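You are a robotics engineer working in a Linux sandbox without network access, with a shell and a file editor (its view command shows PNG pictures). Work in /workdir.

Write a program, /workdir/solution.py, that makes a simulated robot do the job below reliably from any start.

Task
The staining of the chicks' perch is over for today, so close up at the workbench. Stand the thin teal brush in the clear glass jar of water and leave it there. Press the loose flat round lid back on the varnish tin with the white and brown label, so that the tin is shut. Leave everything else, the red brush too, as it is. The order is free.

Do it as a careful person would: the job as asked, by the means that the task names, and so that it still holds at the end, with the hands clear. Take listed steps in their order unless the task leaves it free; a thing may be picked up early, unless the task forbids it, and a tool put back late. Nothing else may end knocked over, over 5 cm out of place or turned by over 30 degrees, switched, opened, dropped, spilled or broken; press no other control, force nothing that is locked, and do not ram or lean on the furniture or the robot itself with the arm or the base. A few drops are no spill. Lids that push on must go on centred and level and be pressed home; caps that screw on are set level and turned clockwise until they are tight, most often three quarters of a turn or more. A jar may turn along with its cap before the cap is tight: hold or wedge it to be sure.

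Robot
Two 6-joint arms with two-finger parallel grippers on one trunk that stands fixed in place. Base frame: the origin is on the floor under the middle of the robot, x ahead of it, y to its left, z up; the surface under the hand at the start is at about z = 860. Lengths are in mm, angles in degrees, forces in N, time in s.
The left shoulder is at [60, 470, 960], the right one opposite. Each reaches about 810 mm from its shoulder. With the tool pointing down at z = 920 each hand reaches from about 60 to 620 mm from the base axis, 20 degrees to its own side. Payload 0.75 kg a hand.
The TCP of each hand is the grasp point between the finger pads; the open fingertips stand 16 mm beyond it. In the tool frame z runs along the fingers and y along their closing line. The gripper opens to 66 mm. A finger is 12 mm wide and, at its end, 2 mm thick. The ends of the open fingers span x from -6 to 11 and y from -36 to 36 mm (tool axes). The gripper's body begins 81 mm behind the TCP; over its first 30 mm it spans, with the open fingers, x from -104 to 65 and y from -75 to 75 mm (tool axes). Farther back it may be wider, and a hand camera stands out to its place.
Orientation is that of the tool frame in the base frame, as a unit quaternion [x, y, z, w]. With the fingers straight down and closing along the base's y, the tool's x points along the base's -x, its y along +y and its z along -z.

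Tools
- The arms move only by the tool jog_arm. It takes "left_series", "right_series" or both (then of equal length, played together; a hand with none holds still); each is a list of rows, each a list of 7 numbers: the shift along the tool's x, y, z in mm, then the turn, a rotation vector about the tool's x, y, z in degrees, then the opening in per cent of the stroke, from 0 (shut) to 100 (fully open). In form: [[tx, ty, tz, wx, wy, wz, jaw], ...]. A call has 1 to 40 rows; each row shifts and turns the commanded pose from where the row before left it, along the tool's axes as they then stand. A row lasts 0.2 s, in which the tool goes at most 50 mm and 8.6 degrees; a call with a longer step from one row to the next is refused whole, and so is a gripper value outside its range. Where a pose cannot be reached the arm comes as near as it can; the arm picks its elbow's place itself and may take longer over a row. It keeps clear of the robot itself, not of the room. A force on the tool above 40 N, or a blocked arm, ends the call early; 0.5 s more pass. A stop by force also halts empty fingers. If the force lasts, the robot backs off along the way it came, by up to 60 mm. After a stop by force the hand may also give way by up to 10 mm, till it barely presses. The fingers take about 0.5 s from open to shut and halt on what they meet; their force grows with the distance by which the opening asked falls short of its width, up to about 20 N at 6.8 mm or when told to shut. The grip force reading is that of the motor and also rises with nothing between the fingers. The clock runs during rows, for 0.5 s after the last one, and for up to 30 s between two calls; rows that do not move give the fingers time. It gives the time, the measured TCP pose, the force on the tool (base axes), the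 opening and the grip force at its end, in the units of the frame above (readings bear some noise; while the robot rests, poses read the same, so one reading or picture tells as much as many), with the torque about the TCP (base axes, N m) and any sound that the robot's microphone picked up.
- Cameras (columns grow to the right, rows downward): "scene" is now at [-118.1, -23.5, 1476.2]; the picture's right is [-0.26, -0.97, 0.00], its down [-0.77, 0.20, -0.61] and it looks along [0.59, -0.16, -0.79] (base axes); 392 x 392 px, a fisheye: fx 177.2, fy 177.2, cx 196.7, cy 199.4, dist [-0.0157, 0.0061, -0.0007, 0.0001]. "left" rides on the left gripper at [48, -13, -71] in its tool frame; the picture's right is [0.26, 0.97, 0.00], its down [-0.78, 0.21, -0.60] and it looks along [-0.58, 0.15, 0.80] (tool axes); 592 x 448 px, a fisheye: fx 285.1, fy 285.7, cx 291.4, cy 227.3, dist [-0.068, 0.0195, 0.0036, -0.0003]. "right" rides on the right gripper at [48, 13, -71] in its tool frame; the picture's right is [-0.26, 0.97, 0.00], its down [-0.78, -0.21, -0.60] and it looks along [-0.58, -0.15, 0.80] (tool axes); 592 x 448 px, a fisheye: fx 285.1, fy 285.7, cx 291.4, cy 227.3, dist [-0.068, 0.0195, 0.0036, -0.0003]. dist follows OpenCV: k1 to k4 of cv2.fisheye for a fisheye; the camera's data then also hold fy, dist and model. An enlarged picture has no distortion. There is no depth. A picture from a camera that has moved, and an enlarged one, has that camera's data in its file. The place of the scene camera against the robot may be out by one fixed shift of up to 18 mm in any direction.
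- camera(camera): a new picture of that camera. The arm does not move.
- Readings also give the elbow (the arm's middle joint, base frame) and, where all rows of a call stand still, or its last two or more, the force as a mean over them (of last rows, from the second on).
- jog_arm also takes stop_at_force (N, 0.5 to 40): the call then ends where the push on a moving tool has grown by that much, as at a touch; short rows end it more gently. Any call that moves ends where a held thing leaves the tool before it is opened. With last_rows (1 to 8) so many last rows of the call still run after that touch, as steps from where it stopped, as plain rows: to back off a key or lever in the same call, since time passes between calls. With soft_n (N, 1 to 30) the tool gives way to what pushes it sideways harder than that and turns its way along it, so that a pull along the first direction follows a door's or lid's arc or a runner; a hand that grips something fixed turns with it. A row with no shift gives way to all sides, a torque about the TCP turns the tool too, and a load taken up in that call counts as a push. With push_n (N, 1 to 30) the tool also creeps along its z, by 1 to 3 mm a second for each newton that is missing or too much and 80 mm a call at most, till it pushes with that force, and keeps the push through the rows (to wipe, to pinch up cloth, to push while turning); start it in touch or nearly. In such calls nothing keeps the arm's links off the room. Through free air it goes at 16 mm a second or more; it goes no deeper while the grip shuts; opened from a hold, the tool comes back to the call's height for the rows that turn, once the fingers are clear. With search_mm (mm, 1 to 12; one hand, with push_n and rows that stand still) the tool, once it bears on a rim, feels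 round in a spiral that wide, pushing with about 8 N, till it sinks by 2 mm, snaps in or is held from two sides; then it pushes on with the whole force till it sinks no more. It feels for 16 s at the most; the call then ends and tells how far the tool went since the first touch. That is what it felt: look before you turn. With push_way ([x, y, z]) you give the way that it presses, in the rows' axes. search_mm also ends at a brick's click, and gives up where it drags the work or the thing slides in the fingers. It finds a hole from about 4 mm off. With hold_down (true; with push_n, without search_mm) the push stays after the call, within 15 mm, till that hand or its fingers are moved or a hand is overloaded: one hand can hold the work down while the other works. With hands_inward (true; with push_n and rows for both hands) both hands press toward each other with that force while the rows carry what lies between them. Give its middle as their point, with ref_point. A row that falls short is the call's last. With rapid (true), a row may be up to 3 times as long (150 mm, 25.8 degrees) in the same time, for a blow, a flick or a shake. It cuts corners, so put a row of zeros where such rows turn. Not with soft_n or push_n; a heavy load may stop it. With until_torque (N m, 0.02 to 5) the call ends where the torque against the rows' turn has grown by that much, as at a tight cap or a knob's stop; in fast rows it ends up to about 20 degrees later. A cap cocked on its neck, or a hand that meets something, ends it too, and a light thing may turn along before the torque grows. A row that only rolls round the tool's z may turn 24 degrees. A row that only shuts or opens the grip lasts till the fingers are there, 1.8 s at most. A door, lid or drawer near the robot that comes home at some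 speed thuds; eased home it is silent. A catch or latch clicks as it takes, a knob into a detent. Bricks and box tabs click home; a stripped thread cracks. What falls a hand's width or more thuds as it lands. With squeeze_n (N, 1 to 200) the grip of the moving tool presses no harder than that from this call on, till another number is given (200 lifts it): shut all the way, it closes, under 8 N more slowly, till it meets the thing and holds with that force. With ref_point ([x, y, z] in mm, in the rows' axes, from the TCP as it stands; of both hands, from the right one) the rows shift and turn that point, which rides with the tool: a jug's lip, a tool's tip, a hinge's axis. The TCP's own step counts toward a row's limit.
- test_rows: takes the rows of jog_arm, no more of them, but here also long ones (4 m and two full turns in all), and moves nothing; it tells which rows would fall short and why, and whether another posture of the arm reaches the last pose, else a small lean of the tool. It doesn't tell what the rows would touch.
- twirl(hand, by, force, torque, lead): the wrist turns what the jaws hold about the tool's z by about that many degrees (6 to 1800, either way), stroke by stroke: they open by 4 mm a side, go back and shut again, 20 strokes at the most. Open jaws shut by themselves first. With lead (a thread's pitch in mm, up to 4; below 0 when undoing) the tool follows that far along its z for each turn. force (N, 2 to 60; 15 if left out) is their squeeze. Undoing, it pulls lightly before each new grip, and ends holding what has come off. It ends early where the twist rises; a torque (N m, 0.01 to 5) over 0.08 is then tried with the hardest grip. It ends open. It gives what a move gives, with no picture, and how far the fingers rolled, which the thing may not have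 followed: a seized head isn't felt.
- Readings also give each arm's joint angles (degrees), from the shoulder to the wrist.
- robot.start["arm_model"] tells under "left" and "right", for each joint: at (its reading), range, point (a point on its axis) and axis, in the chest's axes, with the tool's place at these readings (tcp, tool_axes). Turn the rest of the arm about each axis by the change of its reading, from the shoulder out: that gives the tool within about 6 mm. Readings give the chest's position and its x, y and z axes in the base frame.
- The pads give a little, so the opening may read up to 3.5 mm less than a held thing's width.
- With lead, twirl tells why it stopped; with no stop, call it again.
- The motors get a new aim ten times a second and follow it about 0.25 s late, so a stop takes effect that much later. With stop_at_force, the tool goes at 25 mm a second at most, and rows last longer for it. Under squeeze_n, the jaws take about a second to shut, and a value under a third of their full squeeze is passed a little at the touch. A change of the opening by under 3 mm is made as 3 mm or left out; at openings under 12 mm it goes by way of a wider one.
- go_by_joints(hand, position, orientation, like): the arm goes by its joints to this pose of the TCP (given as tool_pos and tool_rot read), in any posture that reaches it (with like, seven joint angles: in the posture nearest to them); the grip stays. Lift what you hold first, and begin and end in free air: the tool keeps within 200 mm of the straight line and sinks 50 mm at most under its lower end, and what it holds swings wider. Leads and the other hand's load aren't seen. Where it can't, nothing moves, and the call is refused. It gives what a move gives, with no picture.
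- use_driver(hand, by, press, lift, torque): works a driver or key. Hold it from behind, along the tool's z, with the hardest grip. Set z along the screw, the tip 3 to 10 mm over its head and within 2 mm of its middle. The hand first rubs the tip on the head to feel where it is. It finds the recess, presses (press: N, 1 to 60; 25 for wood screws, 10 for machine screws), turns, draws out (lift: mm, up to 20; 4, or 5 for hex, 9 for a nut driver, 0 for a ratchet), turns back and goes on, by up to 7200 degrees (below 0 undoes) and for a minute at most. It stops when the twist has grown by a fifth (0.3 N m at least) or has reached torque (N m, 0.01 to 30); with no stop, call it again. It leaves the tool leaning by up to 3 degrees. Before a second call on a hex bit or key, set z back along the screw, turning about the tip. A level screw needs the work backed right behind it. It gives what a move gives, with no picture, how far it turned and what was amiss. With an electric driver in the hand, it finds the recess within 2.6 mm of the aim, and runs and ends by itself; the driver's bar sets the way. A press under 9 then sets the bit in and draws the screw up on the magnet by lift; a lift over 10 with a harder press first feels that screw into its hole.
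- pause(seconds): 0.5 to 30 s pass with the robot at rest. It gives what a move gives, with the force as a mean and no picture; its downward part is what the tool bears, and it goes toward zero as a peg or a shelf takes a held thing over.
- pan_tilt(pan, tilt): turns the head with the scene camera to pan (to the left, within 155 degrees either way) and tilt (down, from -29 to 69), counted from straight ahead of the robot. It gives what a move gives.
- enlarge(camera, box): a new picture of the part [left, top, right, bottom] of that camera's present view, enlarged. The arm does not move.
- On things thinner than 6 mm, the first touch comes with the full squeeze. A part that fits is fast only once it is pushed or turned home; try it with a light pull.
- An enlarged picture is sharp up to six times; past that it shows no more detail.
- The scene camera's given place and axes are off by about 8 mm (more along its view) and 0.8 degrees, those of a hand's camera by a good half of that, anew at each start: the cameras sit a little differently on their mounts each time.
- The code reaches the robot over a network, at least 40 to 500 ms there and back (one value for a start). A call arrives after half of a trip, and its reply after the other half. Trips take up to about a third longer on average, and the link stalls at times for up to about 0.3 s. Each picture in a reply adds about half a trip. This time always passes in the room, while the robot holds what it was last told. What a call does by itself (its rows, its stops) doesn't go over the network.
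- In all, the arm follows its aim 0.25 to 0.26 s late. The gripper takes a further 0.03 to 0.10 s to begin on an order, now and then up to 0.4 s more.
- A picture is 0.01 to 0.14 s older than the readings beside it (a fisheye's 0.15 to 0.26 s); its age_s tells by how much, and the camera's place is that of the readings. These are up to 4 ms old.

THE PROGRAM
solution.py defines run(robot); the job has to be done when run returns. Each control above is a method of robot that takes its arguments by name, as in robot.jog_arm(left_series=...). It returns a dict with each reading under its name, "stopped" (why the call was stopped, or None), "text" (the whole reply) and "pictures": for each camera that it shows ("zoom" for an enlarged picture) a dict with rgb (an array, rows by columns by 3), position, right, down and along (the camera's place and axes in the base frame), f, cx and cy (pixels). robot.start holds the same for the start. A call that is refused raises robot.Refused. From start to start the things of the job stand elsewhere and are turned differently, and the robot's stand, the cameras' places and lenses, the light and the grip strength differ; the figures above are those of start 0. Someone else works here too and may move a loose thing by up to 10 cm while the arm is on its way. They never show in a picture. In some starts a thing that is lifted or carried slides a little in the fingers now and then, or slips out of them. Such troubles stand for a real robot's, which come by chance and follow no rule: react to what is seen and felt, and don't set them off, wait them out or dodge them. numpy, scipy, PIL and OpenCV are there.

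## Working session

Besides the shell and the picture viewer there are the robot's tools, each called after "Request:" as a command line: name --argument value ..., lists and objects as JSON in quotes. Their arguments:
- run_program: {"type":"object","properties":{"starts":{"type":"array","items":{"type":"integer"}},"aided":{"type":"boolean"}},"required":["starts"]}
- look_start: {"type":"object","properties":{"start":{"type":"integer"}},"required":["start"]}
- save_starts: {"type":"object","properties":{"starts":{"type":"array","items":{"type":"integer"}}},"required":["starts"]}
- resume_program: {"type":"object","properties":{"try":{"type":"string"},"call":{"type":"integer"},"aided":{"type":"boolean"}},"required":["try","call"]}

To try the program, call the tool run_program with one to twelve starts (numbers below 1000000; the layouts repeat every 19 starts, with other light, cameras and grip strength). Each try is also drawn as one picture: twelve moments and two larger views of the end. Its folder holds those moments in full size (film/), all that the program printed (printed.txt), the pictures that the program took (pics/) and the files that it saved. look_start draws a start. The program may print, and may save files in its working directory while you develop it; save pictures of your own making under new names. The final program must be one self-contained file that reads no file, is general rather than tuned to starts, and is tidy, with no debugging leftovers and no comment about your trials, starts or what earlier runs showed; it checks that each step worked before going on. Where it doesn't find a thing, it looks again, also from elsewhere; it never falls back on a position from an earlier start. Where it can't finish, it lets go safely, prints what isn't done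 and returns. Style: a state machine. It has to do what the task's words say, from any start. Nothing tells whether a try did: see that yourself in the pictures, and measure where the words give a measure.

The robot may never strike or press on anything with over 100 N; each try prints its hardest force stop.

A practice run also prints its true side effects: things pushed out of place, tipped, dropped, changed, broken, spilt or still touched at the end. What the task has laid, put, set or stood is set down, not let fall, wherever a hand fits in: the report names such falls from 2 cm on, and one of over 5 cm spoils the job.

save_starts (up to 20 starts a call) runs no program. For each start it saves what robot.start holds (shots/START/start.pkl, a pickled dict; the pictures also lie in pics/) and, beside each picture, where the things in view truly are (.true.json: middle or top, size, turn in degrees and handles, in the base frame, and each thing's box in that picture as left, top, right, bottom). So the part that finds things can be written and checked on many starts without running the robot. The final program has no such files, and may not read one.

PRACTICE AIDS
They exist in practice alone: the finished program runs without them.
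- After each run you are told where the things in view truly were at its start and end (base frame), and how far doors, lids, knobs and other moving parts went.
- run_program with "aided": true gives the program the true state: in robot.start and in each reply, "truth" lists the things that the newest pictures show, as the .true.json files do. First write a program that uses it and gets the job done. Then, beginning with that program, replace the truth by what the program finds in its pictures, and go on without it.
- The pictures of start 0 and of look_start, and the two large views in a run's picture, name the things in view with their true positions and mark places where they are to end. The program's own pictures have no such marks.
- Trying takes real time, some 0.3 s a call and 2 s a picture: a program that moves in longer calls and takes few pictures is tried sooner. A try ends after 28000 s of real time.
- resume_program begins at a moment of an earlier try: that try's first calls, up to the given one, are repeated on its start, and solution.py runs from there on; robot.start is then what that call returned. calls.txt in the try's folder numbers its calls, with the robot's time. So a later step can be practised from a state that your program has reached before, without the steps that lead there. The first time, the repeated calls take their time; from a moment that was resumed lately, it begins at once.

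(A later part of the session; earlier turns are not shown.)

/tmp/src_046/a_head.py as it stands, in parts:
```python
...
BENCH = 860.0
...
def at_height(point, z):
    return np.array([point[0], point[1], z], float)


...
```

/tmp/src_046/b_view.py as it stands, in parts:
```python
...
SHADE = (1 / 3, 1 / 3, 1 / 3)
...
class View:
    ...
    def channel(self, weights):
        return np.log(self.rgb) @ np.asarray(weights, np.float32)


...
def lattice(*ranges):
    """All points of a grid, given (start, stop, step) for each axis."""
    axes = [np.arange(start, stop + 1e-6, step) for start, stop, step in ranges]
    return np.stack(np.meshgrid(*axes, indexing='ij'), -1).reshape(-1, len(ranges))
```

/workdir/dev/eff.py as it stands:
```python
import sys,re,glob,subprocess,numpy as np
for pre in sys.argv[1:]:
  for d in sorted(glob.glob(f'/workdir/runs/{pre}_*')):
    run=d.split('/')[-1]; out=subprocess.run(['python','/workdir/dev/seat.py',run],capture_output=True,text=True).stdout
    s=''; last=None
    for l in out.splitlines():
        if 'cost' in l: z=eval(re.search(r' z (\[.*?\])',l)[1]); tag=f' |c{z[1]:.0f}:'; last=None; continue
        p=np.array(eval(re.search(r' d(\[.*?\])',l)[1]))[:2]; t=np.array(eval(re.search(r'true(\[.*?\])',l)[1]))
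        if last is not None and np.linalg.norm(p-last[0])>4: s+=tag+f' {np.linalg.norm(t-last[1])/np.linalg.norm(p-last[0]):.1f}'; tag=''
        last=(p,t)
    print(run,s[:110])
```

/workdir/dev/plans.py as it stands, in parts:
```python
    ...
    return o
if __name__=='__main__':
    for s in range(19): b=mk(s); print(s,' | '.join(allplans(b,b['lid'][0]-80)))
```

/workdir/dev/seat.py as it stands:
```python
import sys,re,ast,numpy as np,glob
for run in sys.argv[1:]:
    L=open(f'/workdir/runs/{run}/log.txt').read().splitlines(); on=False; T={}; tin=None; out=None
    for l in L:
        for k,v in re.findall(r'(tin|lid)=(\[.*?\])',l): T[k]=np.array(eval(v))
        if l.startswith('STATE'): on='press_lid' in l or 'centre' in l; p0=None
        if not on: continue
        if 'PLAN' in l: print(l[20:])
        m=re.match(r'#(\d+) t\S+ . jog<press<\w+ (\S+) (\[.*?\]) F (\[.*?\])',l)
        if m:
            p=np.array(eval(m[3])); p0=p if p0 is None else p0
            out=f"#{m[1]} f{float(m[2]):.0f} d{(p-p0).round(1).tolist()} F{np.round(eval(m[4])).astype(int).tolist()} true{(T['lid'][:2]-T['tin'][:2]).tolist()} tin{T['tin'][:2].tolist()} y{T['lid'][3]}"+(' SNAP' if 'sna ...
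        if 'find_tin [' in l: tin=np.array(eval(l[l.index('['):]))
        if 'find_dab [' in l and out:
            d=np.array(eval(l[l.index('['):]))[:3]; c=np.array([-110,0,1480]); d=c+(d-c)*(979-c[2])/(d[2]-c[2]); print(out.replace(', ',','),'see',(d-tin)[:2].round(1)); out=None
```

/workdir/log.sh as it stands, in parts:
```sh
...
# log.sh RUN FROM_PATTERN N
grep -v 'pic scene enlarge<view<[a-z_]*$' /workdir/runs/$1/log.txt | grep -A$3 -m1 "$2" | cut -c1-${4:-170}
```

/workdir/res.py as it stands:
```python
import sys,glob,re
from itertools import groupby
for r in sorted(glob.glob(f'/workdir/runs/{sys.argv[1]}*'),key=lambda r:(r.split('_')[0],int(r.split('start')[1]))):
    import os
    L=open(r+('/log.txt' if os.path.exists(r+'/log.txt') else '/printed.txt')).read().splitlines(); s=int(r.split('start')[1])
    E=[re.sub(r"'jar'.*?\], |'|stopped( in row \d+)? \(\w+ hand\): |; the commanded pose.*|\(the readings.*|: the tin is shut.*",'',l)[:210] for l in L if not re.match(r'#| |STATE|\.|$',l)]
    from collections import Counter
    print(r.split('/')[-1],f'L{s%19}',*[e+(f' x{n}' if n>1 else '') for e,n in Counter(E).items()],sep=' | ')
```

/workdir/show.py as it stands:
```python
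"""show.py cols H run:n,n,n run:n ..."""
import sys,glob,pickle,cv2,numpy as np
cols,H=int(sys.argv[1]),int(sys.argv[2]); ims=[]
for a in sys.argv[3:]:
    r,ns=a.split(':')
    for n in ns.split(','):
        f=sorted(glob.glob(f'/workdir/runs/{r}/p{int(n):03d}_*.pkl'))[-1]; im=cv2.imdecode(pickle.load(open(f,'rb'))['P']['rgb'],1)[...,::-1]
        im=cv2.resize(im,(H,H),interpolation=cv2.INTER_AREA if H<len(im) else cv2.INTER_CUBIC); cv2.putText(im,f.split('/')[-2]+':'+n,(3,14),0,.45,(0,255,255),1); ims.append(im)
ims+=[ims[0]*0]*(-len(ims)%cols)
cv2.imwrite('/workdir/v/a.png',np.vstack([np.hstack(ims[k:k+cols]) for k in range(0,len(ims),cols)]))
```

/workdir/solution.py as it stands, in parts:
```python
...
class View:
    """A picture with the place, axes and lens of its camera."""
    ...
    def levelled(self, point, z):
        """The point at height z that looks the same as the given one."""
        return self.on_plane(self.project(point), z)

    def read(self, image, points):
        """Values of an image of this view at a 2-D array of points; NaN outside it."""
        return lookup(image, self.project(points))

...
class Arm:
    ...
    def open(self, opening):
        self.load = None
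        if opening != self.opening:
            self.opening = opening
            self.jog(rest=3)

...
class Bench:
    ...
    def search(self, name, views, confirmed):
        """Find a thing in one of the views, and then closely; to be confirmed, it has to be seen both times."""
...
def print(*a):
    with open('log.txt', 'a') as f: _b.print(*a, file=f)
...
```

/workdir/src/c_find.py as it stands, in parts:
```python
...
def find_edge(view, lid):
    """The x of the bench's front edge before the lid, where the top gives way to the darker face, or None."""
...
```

Request:
run_program --starts '[134,153,179,125,126,127,128,129,130,132,191,198]' --aided true

```text
start 134: the program ran to its end; ended at 224 s after 202 calls; force stops 0; side effects: none; picture: runs/053_start134/film.png
truly, at the start (base frame, mm): teal brush middle [270.0, 246.0, 865.0], turned -134.0 degrees; water jar middle [423.0, 247.0, 915.0], turned 178.0 degrees; wood varnish tin middle [409.0, 37.0, 918.0], turned 165.0 degrees; open stain tin middle [550.0, -340.0, 918.0], turned -90.0 degrees; lid middle [290.0, -40.0, 862.0], turned -90.0 degrees; stain cup middle [560.0, 30.0, 896.0], turned -90.0 degrees; short perch rail middle [535.0, 460.0, 879.0], turned -89.0 degrees
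truly, at the end (base frame, mm): teal brush middle [427.0, 220.0, 963.0], turned 108.0 degrees; water jar middle [423.0, 247.0, 915.0], turned 178.0 degrees; wood varnish tin middle [410.0, 37.0, 918.0], turned 165.0 degrees; short perch rail middle [535.0, 460.0, 879.0], turned -89.0 degrees; open stain tin middle [550.0, -340.0, 918.0], turned -90.0 degrees; middle bench drawer middle [416.0, 370.0, 730.0], slid to 0.0 (shut 0.0, open 330.0)
truly, parts that move: middle bench drawer slides from 0 (shut) to 330 (open) mm: 0 at the start, 0 to 0 on the way, 0 at the end; right bench drawer slides from 0 (shut) to 330 (open) mm: 0 at the start, 0 to 0 on the way, 0 at the end

start 153: the program ran to its end; ended at 204 s after 195 calls; force stops 0; side effects: none; picture: runs/053_start153/film.png
truly, at the start (base frame, mm): teal brush middle [270.0, 246.0, 865.0], turned -134.0 degrees; water jar middle [423.0, 247.0, 915.0], turned 178.0 degrees; wood varnish tin middle [409.0, 37.0, 918.0], turned 165.0 degrees; open stain tin middle [550.0, -340.0, 918.0], turned -90.0 degrees; lid middle [290.0, -40.0, 862.0], turned -90.0 degrees; stain cup middle [560.0, 30.0, 896.0], turned -90.0 degrees; short perch rail middle [535.0, 460.0, 879.0], turned -89.0 degrees
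truly, at the end (base frame, mm): teal brush middle [421.0, 242.0, 964.0], turned 155.0 degrees; water jar middle [423.0, 247.0, 915.0], turned 178.0 degrees; wood varnish tin middle [410.0, 37.0, 918.0], turned 165.0 degrees; short perch rail middle [535.0, 460.0, 879.0], turned -89.0 degrees; open stain tin middle [550.0, -340.0, 918.0], turned -90.0 degrees; middle bench drawer middle [416.0, 370.0, 730.0], slid to 0.0 (shut 0.0, open 330.0)
truly, parts that move: middle bench drawer slides from 0 (shut) to 330 (open) mm: 0 at the start, 0 to 0 on the way, 0 at the end; right bench drawer slides from 0 (shut) to 330 (open) mm: 0 at the start, 0 to 0 on the way, 0 at the end

start 179: the program ran to its end; ended at 185 s after 185 calls; force stops 0; side effects: none; picture: runs/053_start179/film.png
truly, at the start (base frame, mm): teal brush middle [344.0, 323.0, 865.0], turned -15.0 degrees; water jar middle [399.0, 130.0, 915.0], turned -8.0 degrees; wood varnish tin middle [443.0, -14.0, 918.0], turned -177.0 degrees; open stain tin middle [550.0, -340.0, 918.0], turned -90.0 degrees; lid middle [290.0, -40.0, 862.0], turned -90.0 degrees; stain cup middle [560.0, 30.0, 896.0], turned -90.0 degrees; short perch rail middle [535.0, 460.0, 879.0], turned -89.0 degrees
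truly, at the end (base frame, mm): teal brush middle [394.0, 113.0, 951.0], turned 65.0 degrees; water jar middle [399.0, 130.0, 915.0], turned -8.0 degrees; wood varnish tin middle [444.0, -14.0, 918.0], turned -177.0 degrees; short perch rail middle [535.0, 460.0, 879.0], turned -89.0 degrees; open stain tin middle [550.0, -340.0, 918.0], turned -90.0 degrees; middle bench drawer middle [416.0, 370.0, 730.0], slid to 0.0 (shut 0.0, open 330.0)
truly, parts that move: middle bench drawer slides from 0 (shut) to 330 (open) mm: 0 at the start, 0 to 0 on the way, 0 at the end; right bench drawer slides from 0 (shut) to 330 (open) mm: 0 at the start, 0 to 0 on the way, 0 at the end

start 125: the program ran to its end; ended at 200 s after 203 calls; force stops 0; side effects: none; picture: runs/053_start125/film.png
truly, at the start (base frame, mm): teal brush middle [392.0, 205.0, 865.0], turned -127.0 degrees; water jar middle [371.0, 5.0, 915.0], turned -84.0 degrees; wood varnish tin middle [485.0, -208.0, 918.0], turned -148.0 degrees; lid middle [290.0, -140.0, 862.0], turned -90.0 degrees; short perch rail middle [535.0, 360.0, 879.0], turned -89.0 degrees; stain cup middle [560.0, -70.0, 896.0], turned -90.0 degrees; open stain tin middle [550.0, -440.0, 918.0], turned -90.0 degrees; right bench drawer middle [416.0, -190.0, 730.0], slid to 0.0 (shut 0.0, open 330.0)
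truly, at the end (base frame, mm): teal brush middle [363.0, -20.0, 961.0], turned 73.0 degrees; water jar middle [371.0, 5.0, 915.0], turned -84.0 degrees; wood varnish tin middle [486.0, -208.0, 918.0], turned -148.0 degrees; open stain tin middle [550.0, -440.0, 918.0], turned -90.0 degrees; lid middle [486.0, -208.0, 979.0], turned -69.0 degrees; short perch rail middle [535.0, 360.0, 879.0], turned -89.0 degrees
truly, parts that move: right bench drawer slides from 0 (shut) to 330 (open) mm: 0 at the start, 0 to 0 on the way, 0 at the end; middle bench drawer slides from 0 (shut) to 330 (open) mm: 0 at the start, 0 to 0 on the way, 0 at the end

start 126: the program ran to its end; ended at 270 s after 184 calls; force stops 0; side effects: none; picture: runs/053_start126/film.png
truly, at the start (base frame, mm): teal brush middle [360.0, 251.0, 865.0], turned -176.0 degrees; water jar middle [463.0, 129.0, 915.0], turned -123.0 degrees; wood varnish tin middle [510.0, -186.0, 918.0], turned -53.0 degrees; lid middle [340.0, -90.0, 862.0], turned -90.0 degrees; stain cup middle [610.0, -20.0, 896.0], turned -90.0 degrees
truly, at the end (base frame, mm): teal brush middle [456.0, 104.0, 962.0], turned 89.0 degrees; water jar middle [463.0, 129.0, 915.0], turned -123.0 degrees; wood varnish tin middle [511.0, -186.0, 918.0], turned -53.0 degrees; lid middle [511.0, -186.0, 979.0], turned -70.0 degrees; open stain tin middle [600.0, -390.0, 918.0], turned -90.0 degrees; short perch rail middle [585.0, 410.0, 879.0], turned -89.0 degrees
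truly, parts that move: right bench drawer slides from 0 (shut) to 330 (open) mm: 0 at the start, 0 to 0 on the way, 0 at the end; middle bench drawer slides from 0 (shut) to 330 (open) mm: 0 at the start, 0 to 0 on the way, 0 at the end

start 127: the program ran to its end; ended at 194 s after 183 calls; force stops 0; side effects: none; picture: runs/053_start127/film.png
truly, at the start (base frame, mm): teal brush middle [318.0, 194.0, 865.0], turned 80.0 degrees; water jar middle [416.0, 9.0, 915.0], turned -157.0 degrees; wood varnish tin middle [418.0, -229.0, 918.0], turned 55.0 degrees; lid middle [290.0, -190.0, 862.0], turned -90.0 degrees; stain cup middle [560.0, -120.0, 896.0], turned -90.0 degrees; short perch rail middle [535.0, 310.0, 879.0], turned -89.0 degrees; right bench drawer middle [416.0, -240.0, 730.0], slid to 0.0 (shut 0.0, open 330.0)
truly, at the end (base frame, mm): teal brush middle [408.0, -17.0, 962.0], turned 79.0 degrees; water jar middle [416.0, 9.0, 915.0], turned -157.0 degrees; wood varnish tin middle [418.0, -229.0, 918.0], turned 55.0 degrees; lid middle [418.0, -229.0, 979.0], turned -73.0 degrees; open stain tin middle [550.0, -490.0, 918.0], turned -90.0 degrees; short perch rail middle [535.0, 310.0, 879.0], turned -89.0 degrees
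truly, parts that move: right bench drawer slides from 0 (shut) to 330 (open) mm: 0 at the start, 0 to 0 on the way, 0 at the end; middle bench drawer slides from 0 (shut) to 330 (open) mm: 0 at the start, 0 to 0 on the way, 0 at the end

start 128: the program ran to its end; ended at 273 s after 201 calls; force stops 0; side effects: none; picture: runs/053_start128/film.png
truly, at the start (base frame, mm): teal brush middle [334.0, 332.0, 865.0], turned -173.0 degrees; water jar middle [410.0, 200.0, 915.0], turned -19.0 degrees; wood varnish tin middle [424.0, -183.0, 918.0], turned -140.0 degrees; lid middle [290.0, -90.0, 862.0], turned -90.0 degrees; stain cup middle [560.0, -20.0, 896.0], turned -90.0 degrees
truly, at the end (base frame, mm): teal brush middle [426.0, 190.0, 953.0], turned 156.0 degrees; water jar middle [410.0, 200.0, 915.0], turned -19.0 degrees; wood varnish tin middle [425.0, -183.0, 918.0], turned -140.0 degrees; lid middle [425.0, -183.0, 979.0], turned -70.0 degrees; open stain tin middle [550.0, -390.0, 918.0], turned -90.0 degrees; short perch rail middle [535.0, 410.0, 879.0], turned -89.0 degrees
truly, parts that move: right bench drawer slides from 0 (shut) to 330 (open) mm: 0 at the start, 0 to 0 on the way, 0 at the end; middle bench drawer slides from 0 (shut) to 330 (open) mm: 0 at the start, 0 to 0 on the way, 0 at the end

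start 129: the program ran to its end; ended at 225 s after 232 calls; force stops 0; side effects: none; picture: runs/053_start129/film.png
truly, at the start (base frame, mm): teal brush middle [366.0, 21.0, 865.0], turned 167.0 degrees; water jar middle [456.0, 123.0, 915.0], turned 6.0 degrees; wood varnish tin middle [460.0, -138.0, 918.0], turned 176.0 degrees; lid middle [340.0, -140.0, 862.0], turned -90.0 degrees; short perch rail middle [585.0, 360.0, 879.0], turned -89.0 degrees; stain cup middle [610.0, -70.0, 896.0], turned -90.0 degrees
truly, at the end (base frame, mm): teal brush middle [461.0, 98.0, 960.0], turned 104.0 degrees; water jar middle [456.0, 123.0, 915.0], turned 6.0 degrees; wood varnish tin middle [461.0, -137.0, 918.0], turned 176.0 degrees; open stain tin middle [600.0, -440.0, 918.0], turned -90.0 degrees; short perch rail middle [585.0, 360.0, 879.0], turned -89.0 degrees; lid middle [461.0, -137.0, 979.0], turned -61.0 degrees
truly, parts that move: right bench drawer slides from 0 (shut) to 330 (open) mm: 0 at the start, 0 to 0 on the way, 0 at the end; middle bench drawer slides from 0 (shut) to 330 (open) mm: 0 at the start, 0 to 0 on the way, 0 at the end

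start 130: the program ran to its end; ended at 240 s after 184 calls; force stops 0; side effects: none; picture: runs/053_start130/film.png
truly, at the start (base frame, mm): teal brush middle [367.0, 283.0, 865.0], turned 99.0 degrees; water jar middle [413.0, -6.0, 915.0], turned 172.0 degrees; wood varnish tin middle [496.0, -229.0, 918.0], turned 17.0 degrees; lid middle [290.0, -140.0, 862.0], turned -90.0 degrees; short perch rail middle [535.0, 360.0, 879.0], turned -89.0 degrees; stain cup middle [560.0, -70.0, 896.0], turned -90.0 degrees
truly, at the end (base frame, mm): teal brush middle [406.0, -32.0, 962.0], turned 75.0 degrees; water jar middle [413.0, -6.0, 915.0], turned 172.0 degrees; wood varnish tin middle [499.0, -229.0, 918.0], turned 18.0 degrees; open stain tin middle [550.0, -440.0, 918.0], turned -90.0 degrees; lid middle [499.0, -229.0, 979.0], turned -72.0 degrees; short perch rail middle [535.0, 360.0, 879.0], turned -89.0 degrees
truly, parts that move: right bench drawer slides from 0 (shut) to 330 (open) mm: 0 at the start, 0 to 0 on the way, 0 at the end; middle bench drawer slides from 0 (shut) to 330 (open) mm: 0 at the start, 0 to 0 on the way, 0 at the end

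start 132: the program ran to its end; ended at 144 s after 158 calls; force stops 0; side effects: varnish/cap is still touched; picture: runs/053_start132/film.png
truly, at the start (base frame, mm): teal brush middle [301.0, 323.0, 865.0], turned 100.0 degrees; water jar middle [421.0, 156.0, 915.0], turned -71.0 degrees; wood varnish tin middle [424.0, -101.0, 918.0], turned 158.0 degrees; open stain tin middle [550.0, -390.0, 918.0], turned -90.0 degrees; lid middle [290.0, -90.0, 862.0], turned -90.0 degrees; short perch rail middle [535.0, 410.0, 879.0], turned -89.0 degrees; stain cup middle [560.0, -20.0, 896.0], turned -90.0 degrees
truly, at the end (base frame, mm): teal brush middle [419.0, 130.0, 961.0], turned 89.0 degrees; water jar middle [421.0, 156.0, 915.0], turned -71.0 degrees; wood varnish tin middle [424.0, -101.0, 918.0], turned 158.0 degrees; open stain tin middle [550.0, -390.0, 918.0], turned -90.0 degrees; short perch rail middle [535.0, 410.0, 879.0], turned -89.0 degrees
truly, parts that move: right bench drawer slides from 0 (shut) to 330 (open) mm: 0 at the start, 0 to 0 on the way, 0 at the end; middle bench drawer slides from 0 (shut) to 330 (open) mm: 0 at the start, 0 to 0 on the way, 0 at the end

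start 191: the program ran to its end; ended at 377 s after 269 calls; force stops 0; side effects: none; picture: runs/053_start191/film.png
truly, at the start (base frame, mm): teal brush middle [270.0, 246.0, 865.0], turned -134.0 degrees; water jar middle [423.0, 247.0, 915.0], turned 178.0 degrees; wood varnish tin middle [409.0, 37.0, 918.0], turned 165.0 degrees; open stain tin middle [550.0, -340.0, 918.0], turned -90.0 degrees; lid middle [290.0, -40.0, 862.0], turned -90.0 degrees
truly, at the end (base frame, mm): teal brush middle [425.0, 242.0, 964.0], turned -85.0 degrees; water jar middle [423.0, 247.0, 915.0], turned 178.0 degrees; wood varnish tin middle [410.0, 36.0, 918.0], turned 165.0 degrees; short perch rail middle [535.0, 460.0, 879.0], turned -89.0 degrees; open stain tin middle [550.0, -340.0, 918.0], turned -90.0 degrees; middle bench drawer middle [416.0, 370.0, 730.0], slid to 0.0 (shut 0.0, open 330.0)
truly, parts that move: middle bench drawer slides from 0 (shut) to 330 (open) mm: 0 at the start, 0 to 0 on the way, 0 at the end; right bench drawer slides from 0 (shut) to 330 (open) mm: 0 at the start, 0 to 0 on the way, 0 at the end

start 198: the program ran to its end; ended at 204 s after 212 calls; force stops 0; side effects: none; picture: runs/053_start198/film.png
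truly, at the start (base frame, mm): teal brush middle [344.0, 323.0, 865.0], turned -15.0 degrees; water jar middle [399.0, 130.0, 915.0], turned -8.0 degrees; wood varnish tin middle [443.0, -14.0, 918.0], turned -177.0 degrees; lid middle [290.0, -40.0, 862.0], turned -90.0 degrees; stain cup middle [560.0, 30.0, 896.0], turned -90.0 degrees; right bench drawer middle [416.0, -90.0, 730.0], slid to 0.0 (shut 0.0, open 330.0); open stain tin middle [550.0, -340.0, 918.0], turned -90.0 degrees
truly, at the end (base frame, mm): teal brush middle [405.0, 104.0, 962.0], turned 91.0 degrees; water jar middle [399.0, 130.0, 915.0], turned -8.0 degrees; wood varnish tin middle [444.0, -14.0, 918.0], turned -177.0 degrees; short perch rail middle [535.0, 460.0, 879.0], turned -89.0 degrees; open stain tin middle [550.0, -340.0, 918.0], turned -90.0 degrees; middle bench drawer middle [416.0, 370.0, 730.0], slid to 0.0 (shut 0.0, open 330.0)
truly, parts that move: right bench drawer slides from 0 (shut) to 330 (open) mm: 0 at the start, 0 to 0 on the way, 0 at the end; middle bench drawer slides from 0 (shut) to 330 (open) mm: 0 at the start, 0 to 0 on the way, 0 at the end
```

```bash
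cd /workdir; cp -r src /tmp/src_053; python res.py 053 | sed 's/{br.*lid:/lid/' | cut -c1-250; python dev/eff.py 053 | cut -c10- | paste -sd' '; grep -A60 -m1 "STATE pinch_lid" runs/053_start132/log.txt | grep -v "pic " | sed 's/, /,/g' | cut -c1-210 | head -34
```

```text
053_start125 | L11 | take_brush: the brush has been moved | Done | END {survey: 4, centre_lid: 2, take_brush: 2} lid [486, -208, 979, -69, 0, 978]}
053_start126 | L12 | Done | END {survey: 3, centre_lid: 2} lid [511, -186, 979, -70, 0, 978]}
053_start127 | L13 | Done | END {survey: 3, centre_lid: 2} lid [418, -229, 979, -73, 0, 978]}
053_start128 | L14 | take_brush: the brush has been moved | Done | END {survey: 4, centre_lid: 2, take_brush: 2} lid [425, -183, 979, -70, 0, 978]}
053_start129 | L15 | centre_lid: the lid is not where it should be | take_brush: the brush has been moved | Done | END {survey: 5, centre_lid: 3, recover: 2, take_brush: 2} lid [461, -137, 979, -61, 0, 978]}
053_start130 | L16 | Done | END {survey: 3, centre_lid: 2} lid [499, -229, 979, -72, 0, 978]}
053_start132 | L18 | slide_lid_out: the lid is not where it should be | Not done: the lid is not pressed home on the varnish tin. | END {survey: 3} lid [204, -91, 859, -92, 28, 832]}
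053_start134 | L1 | Done | END {survey: 3, centre_lid: 2, stand_brush: 2} lid [410, 37, 979, -123, 0, 978]}
053_start153 | L1 | Done | END {survey: 3, centre_lid: 2} lid [410, 37, 979, -133, 0, 978]}
053_start179 | L8 | Done | END {survey: 3, centre_lid: 2} lid [444, -14, 979, -50, 0, 978]}
053_start191 | L1 | centre_lid: the lid is not where it should be | stand_brush: go_by_joints was stopped: the held thing left the tool x2 | Done | END {survey: 6, centre_lid: 3, recover: 3, take_brush: 3, stand_brush: 3} lid [410, 36, 979, -133, 0, 
053_start198 | L8 | centre_lid: the lid is not where it should be | Done | END {survey: 4, centre_lid: 3} lid [444, -14, 979, -51, 0, 978]}
125  |c0: 0.9 1.1 0.8 1.0 126  |c0: 1.0 1.0 1.0 127  |c0: 0.9 1.1 0.9 1.1 128  |c0: 1.1 1.1 1.0 1.1 129  |c0: 1.0 1.0 1.0 1.0 130  |c0: 1.1 1.0 1.0 0.7 132  134  |c0: 1.1 1.1 1.0 1.0 153  |c0: 1.1 1.1 1.0 179  |c7: 1.0 1.0 1.0 0.8 191  |c-7: 1.0 1.2 1.0 198  |c14: 1.1 1.0 1.0
```

```bash
cd /workdir; grep -A70 -m1 "STATE slide_lid_out" runs/053_start132/log.txt | grep -v "find_tin\|find_jar\|track\|sweep\|swing" | sed 's/, /,/g; s/enlarge<view<//' | cut -c1-170 | head -44; n=$(grep -B60 -m1 "the lid is not where" runs/053_start132/log.txt | grep  '^#[0-9]* pic scene' | tail -4 | cut -d' ' -f1 | tr -d '#' | paste -sd,); python show.py 4 330 053_start132:$n
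```

```text
STATE slide_lid_out
#18 pic scene see_lid
      find_dab [277.3,-94.4,861.1,0.2,0.0]
#19 pic scene edge_place
      find_edge 163.7
  PLAN slide the lid right cost/room [59.0,9.0] z [-3.0,0.0,-57.2] q [65.3,11.2,96.9,-2.5,70.2,53.9] off [0.0,0.0,0.0]
#22 t14.8 r jog<begin<poise_over_lid  [238.6,-103.5,949.3] F [1.9,2.0,5.9] w 66.0
      find_dab None
      find_dab None
      find_dab None
      find_dab None
#32 pic right enlarge<look<fix_lid
      find_dab [293.2,-86.7,862.0,-2.3,0.4]
#33 t20.6 r jog<reach<poise_over_lid  [296.6,-113.6,895.5] F [-2.0,-0.8,5.1] w 0.0
#34 pic right enlarge<look<refix_lid
      find_dab [290.7,-87.1,859.9,-2.2,0.1]
#35 t22.1 r jog<reach<poise_over_lid  [298.2,-112.8,888.3] F [1.3,4.3,6.7] w 0.0
#36 t23.3 r jog<reach<poise_over_lid  [298.3,-113.4,885.1] F [2.5,3.8,6.2] w 0.0
#37 pic scene see_lid
      find_dab [277.6,-94.5,860.6,-0.3,-0.4]
#38 t25.9 r jog<press<touch_lid 3.0 [298.5,-113.3,878.2] F [-1.0,1.0,6.9] w 0.0
#39 pic scene see_lid
      find_dab [277.6,-94.0,860.9,-0.1,-0.8]
#40 t29.2 r jog<press<slide_lid_out 4.0 [271.4,-115.2,877.9] F [11.3,10.5,11.9] w 0.0 lid=[264,-91,862,-91,0,860]
#41 pic scene see_lid
      find_dab [251.7,-95.3,861.0,0.2,-0.5]
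#42 t32.4 r jog<press<slide_lid_out 4.0 [236.7,-114.7,877.7] F [11.4,13.2,10.9] w 0.0 lid=[230,-91,862,-91,0,860]
#43 pic scene see_lid
      find_dab [217.3,-94.8,861.1,-0.2,-0.4]
#44 t35.2 r jog<press<slide_lid_out 4.0 [210.1,-114.3,877.2] F [10.8,10.6,9.7] w 0.0 lid=[209,-91,862,-91,5,855]
#45 pic scene see_lid lid=[209,-91,862,-92,5,855]
      find_dab [193.5,-93.4,866.7,-3.5,0.2]
#46 t37.2 r jog<press<slide_lid_out 4.0 [192.0,-115.8,870.8] F [2.4,3.0,6.1] w 0.0 lid=[207,-91,860,-92,29,832]
#47 pic scene see_lid
      find_dab None
slide_lid_out: the lid is not where it should be
STATE recover
#48 t39.5 r jog<withdraw<recover  [186.6,-121.7,895.4] F [0.6,-1.7,-9.6] w 0.0
#52 t45.7 r jog<open<park  [303.9,-469.5,1151.0] F [1.1,-0.8,-8.6] w 66.0
STATE survey
      find_dab None
      find_dab None
      find_dab None
      find_dab None
```

View /workdir/v/a.png

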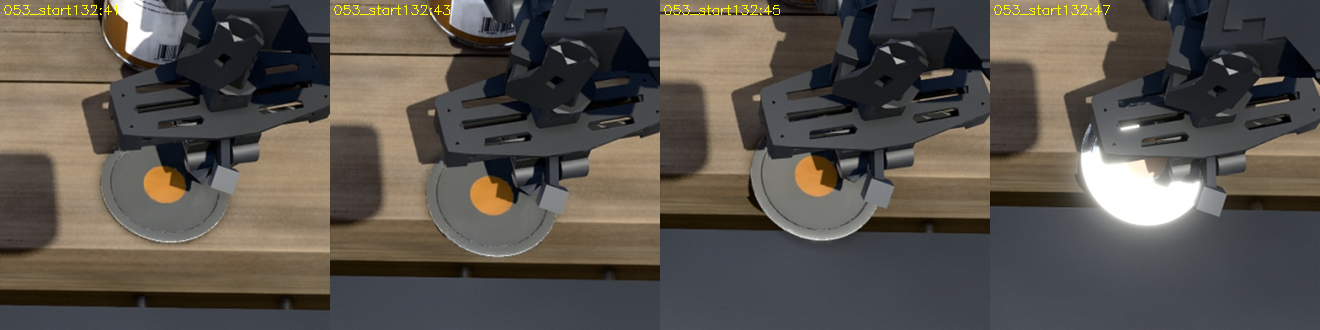

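```bash
cd /workdir; sed -n '/^def find_edge/,/^def \|^# ---/p' src/c_find.py; cat > dev/edges.py <<'E'
import sys,pickle,glob,re; sys.path.insert(0,'/workdir')
from solution import *
import builtins
def load():
    out={}
    for d in sorted(glob.glob('/workdir/runs/0[3-9]*_*')):
        try: L=open(d+'/log.txt').read()
        except OSError: continue
        m=re.search(r'find_dab (\[.*?\])\n#(\d+) pic scene enlarge<view<edge_place',L)
        if m:
            try: D=pickle.load(open(f'{d}/p{int(m[2]):03d}_scene.pkl','rb'))
            except OSError: continue
            P=dict(D['P']); P['rgb']=cv2.imdecode(P['rgb'],1); v=View(P,D.get('gains',1.)); v.position[2]-=D.get('dz') or 0
            out[int(d.split('start')[-1])]=(v,v.levelled(np.array(eval(m[1])[:3]),862.))
    return out
if __name__=='__main__':
    ims=[]
    for s,(v,lid) in load().items():
        e=find_edge(v,lid); builtins.print(s,None if e is None else round(e-lid[0]+80),end=' | ')
        xs=np.arange(-40,-150,-1.); ys=np.arange(60,-60,-1.5)
        pts=np.stack(np.broadcast_arrays(lid[0]+xs[:,None],lid[1]+ys[None],860.),-1)
        im=np.stack([np.nan_to_num(v.read(np.ascontiguousarray(v.rgb[...,c]),pts)) for c in (2,1,0)],-1).clip(0,255).astype(np.uint8).copy(); cv2.putText(im,str(s),(2,12),0,.4,(0,255,255)); im[40,:6]=(0,0,255); ims.append(im)
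    while len(ims)%15: ims.append(ims[0]*0)
    cv2.imwrite('/workdir/v/a.png',np.vstack([np.hstack(ims[i:i+15]) for i in range(0,len(ims),15)]))
E
python dev/edges.py
```

```text
def find_edge(view, lid):
    """The x of the bench's front edge before the lid, where the top gives way to the darker face, or None."""
    grid = at_height(lid, BENCH) + lattice((-260, 20, 1), (-240, 240, 4), (0, 0, 1)).reshape(281, -1, 3)
    shade = view.read(view.channel(SHADE), grid)
    seen = np.isfinite(shade[6:] - shade[:-6])
    shade = median_filter(np.nan_to_num(shade), (9, 1))
    rise = (shade[6:] - shade[:-6]) * seen
    steps = np.flatnonzero(np.clip(rise, -0.1, 0.2).sum(1) > 0.14 * np.maximum(seen.sum(1), 60))
    if not len(steps):
        return None
    near = np.arange(max(steps[-1] - 6, 0), steps[-1] + 1)
    return grid[3 + near[np.argmax(rise[near].mean(1))], 0, 0]


10 0 | 11 1 | 13 -1 | 14 0 | 15 -1 | 16 1 | 17 0 | 18 1 | 8 0 | 19 -1 | 20 0 | 21 0 | 22 1 | 23 0 | 24 1 | 27 0 | 33 0 | 26 0 | 37 1 | 42 0 | 43 1 | 51 1 | 56 1 | 64 0 | 70 1 | 73 1 | 108 1 | 112 1 | 113 0 | 114 1 | 115 0 | 116 1 | 117 0 | 118 1 | 119 0 | 120 0 | 121 1 | 122 0 | 123 0 | 131 -1 | 134 1 | 141 0 | 153 1 | 160 1 | 124 2 | 172 1 | 179 0 | 125 0 | 126 2 | 127 0 | 128 1 | 129 -1 | 130 0 | 132 -33 | 191 1 | 198 0 | 
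```

View /workdir/v/a.png

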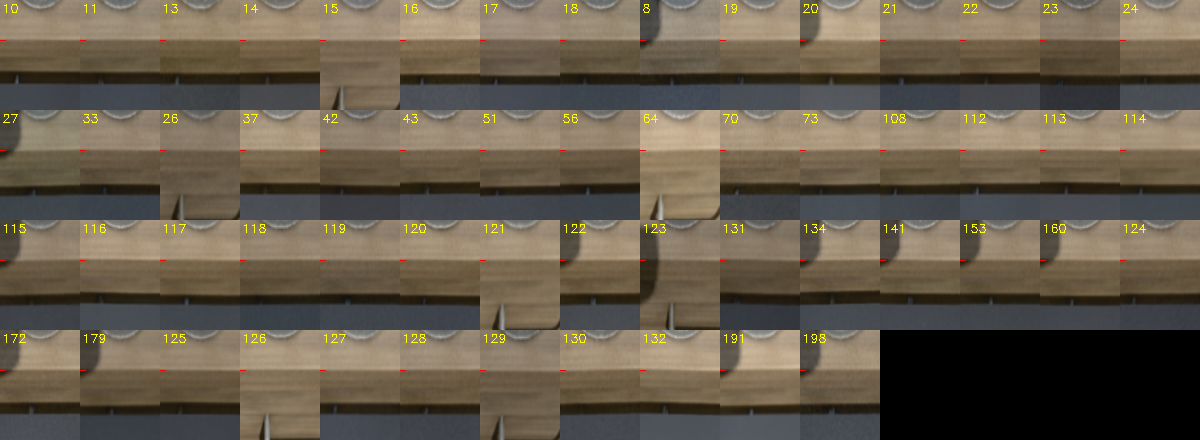

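```bash
cd /workdir; grep -n "^SHADE\|^TEAL\|^GOLD\|SHADE," src/b_view.py src/c_find.py | head -4; cat > dev/edges2.py <<'E'
import sys; sys.path.insert(0,'/workdir/dev')
from edges import *
V=load()
for name,w in (('shade',SHADE),('blue',(0,0,1)),('blue-.5red',(-.5,0,1)),('blue-red',(-1,0,1))):
  for win,span in ((9,6),(19,8)):
    E=[];O=[];P=[]
    for s,(view,lid) in V.items():
        grid = at_height(lid, BENCH) + lattice((-260, 120, 1), (-240, 240, 4), (0, 0, 1)).reshape(381, -1, 3)
        shade = view.read(view.channel(w), grid)
        seen = np.isfinite(shade[span:] - shade[:-span])
        shade = median_filter(np.nan_to_num(shade), (win, 1))
        rise = np.where(seen,shade[span:] - shade[:-span],np.nan); rise[seen.sum(1)<30]=0
        sc=np.nanmedian(rise,1); x=grid[span//2:-span//2,0,0]-lid[0]+80
        E.append(sc[abs(x)<4].max()); O.append((sc[(x>9)&(x<100)].max(),sc[x>9].max())); P.append(x[abs(x)<7][sc[abs(x)<7].argmax()])
    print(name,win,span,'edge',np.sort(E)[[0,1,2,28,-1]].round(3),'top max',np.max(O,0).round(3),'pos',min(P),max(P))
E
python dev/edges2.py
```

```text
src/b_view.py:4:SHADE = (1 / 3, 1 / 3, 1 / 3)
src/b_view.py:8:TEAL = (-1.0, 0.5, 0.5)
src/b_view.py:9:GOLD = (0.0, 1.0, -1.0)
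```

```bash
cd /workdir && cat log.txt | tail -40; ls; wc -l src/*.py; cat mk.sh
```

```text
      find_edge 203.1
      find_edge 213.7
      find_edge 214.5
      find_edge 211.2
      find_edge 194.2
      find_edge 218.1
      find_edge 214.4
      find_edge 200.4
      find_edge 221.6
      find_edge 208.1
      find_edge 208.2
      find_edge 215.3
      find_edge 258.7
      find_edge 210.5
      find_edge 247.7
      find_edge 204.0
      find_edge 183.4
      find_edge 205.6
      find_edge 198.2
      find_edge 229.9
      find_edge 208.2
      find_edge 186.1
      find_edge 226.1
      find_edge 200.5
      find_edge 261.4
      find_edge 206.0
      find_edge 210.3
      find_edge 272.6
      find_edge 203.7
      find_edge 163.7
      find_edge 214.2
      find_edge 203.8
shade 9 6 edge [0.3 0.3 0.3 0.4 0.4] top max [0.1 0.2] pos -1.0 2.0
shade 19 8 edge [0.3 0.3 0.3 0.4 0.4] top max [0.1 0.1] pos -3.0 2.0
blue 9 6 edge [0.4 0.4 0.4 0.4 0.5] top max [0.1 0.2] pos -1.0 2.0
blue 19 8 edge [0.4 0.4 0.4 0.4 0.5] top max [0.1 0.1] pos -3.0 1.0
blue-.5red 9 6 edge [0.2 0.2 0.2 0.3 0.3] top max [0.1 0.1] pos -1.0 1.0
blue-.5red 19 8 edge [0.2 0.2 0.2 0.3 0.3] top max [0. 0.] pos -2.0 1.0
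blue-red 9 6 edge [0.1 0.1 0.1 0.1 0.2] top max [0.  0.1] pos -1.0 1.0
blue-red 19 8 edge [0.1 0.1 0.1 0.1 0.2] top max [0. 0.] pos -2.0 1.0
dev
ed.py
log.sh
log.txt
mk.sh
mont.py
pics
res.py
runs
shots
show.py
solution.py
src
start0
summ.py
t1.py
t2.py
tile.py
v
   83 src/a_head.py
  153 src/b_view.py
  237 src/c_find.py
  250 src/d_arm.py
  112 src/e_bench.py
  164 src/f_plan.py
  378 src/g_job.py
 1377 total
#!/bin/sh
# mk.sh dev|final
cd /workdir; cat src/*.py > solution.py; [ "$1" = dev ] && cat dev/harness.py >> solution.py; python -c "import solution" && wc -l solution.py
```

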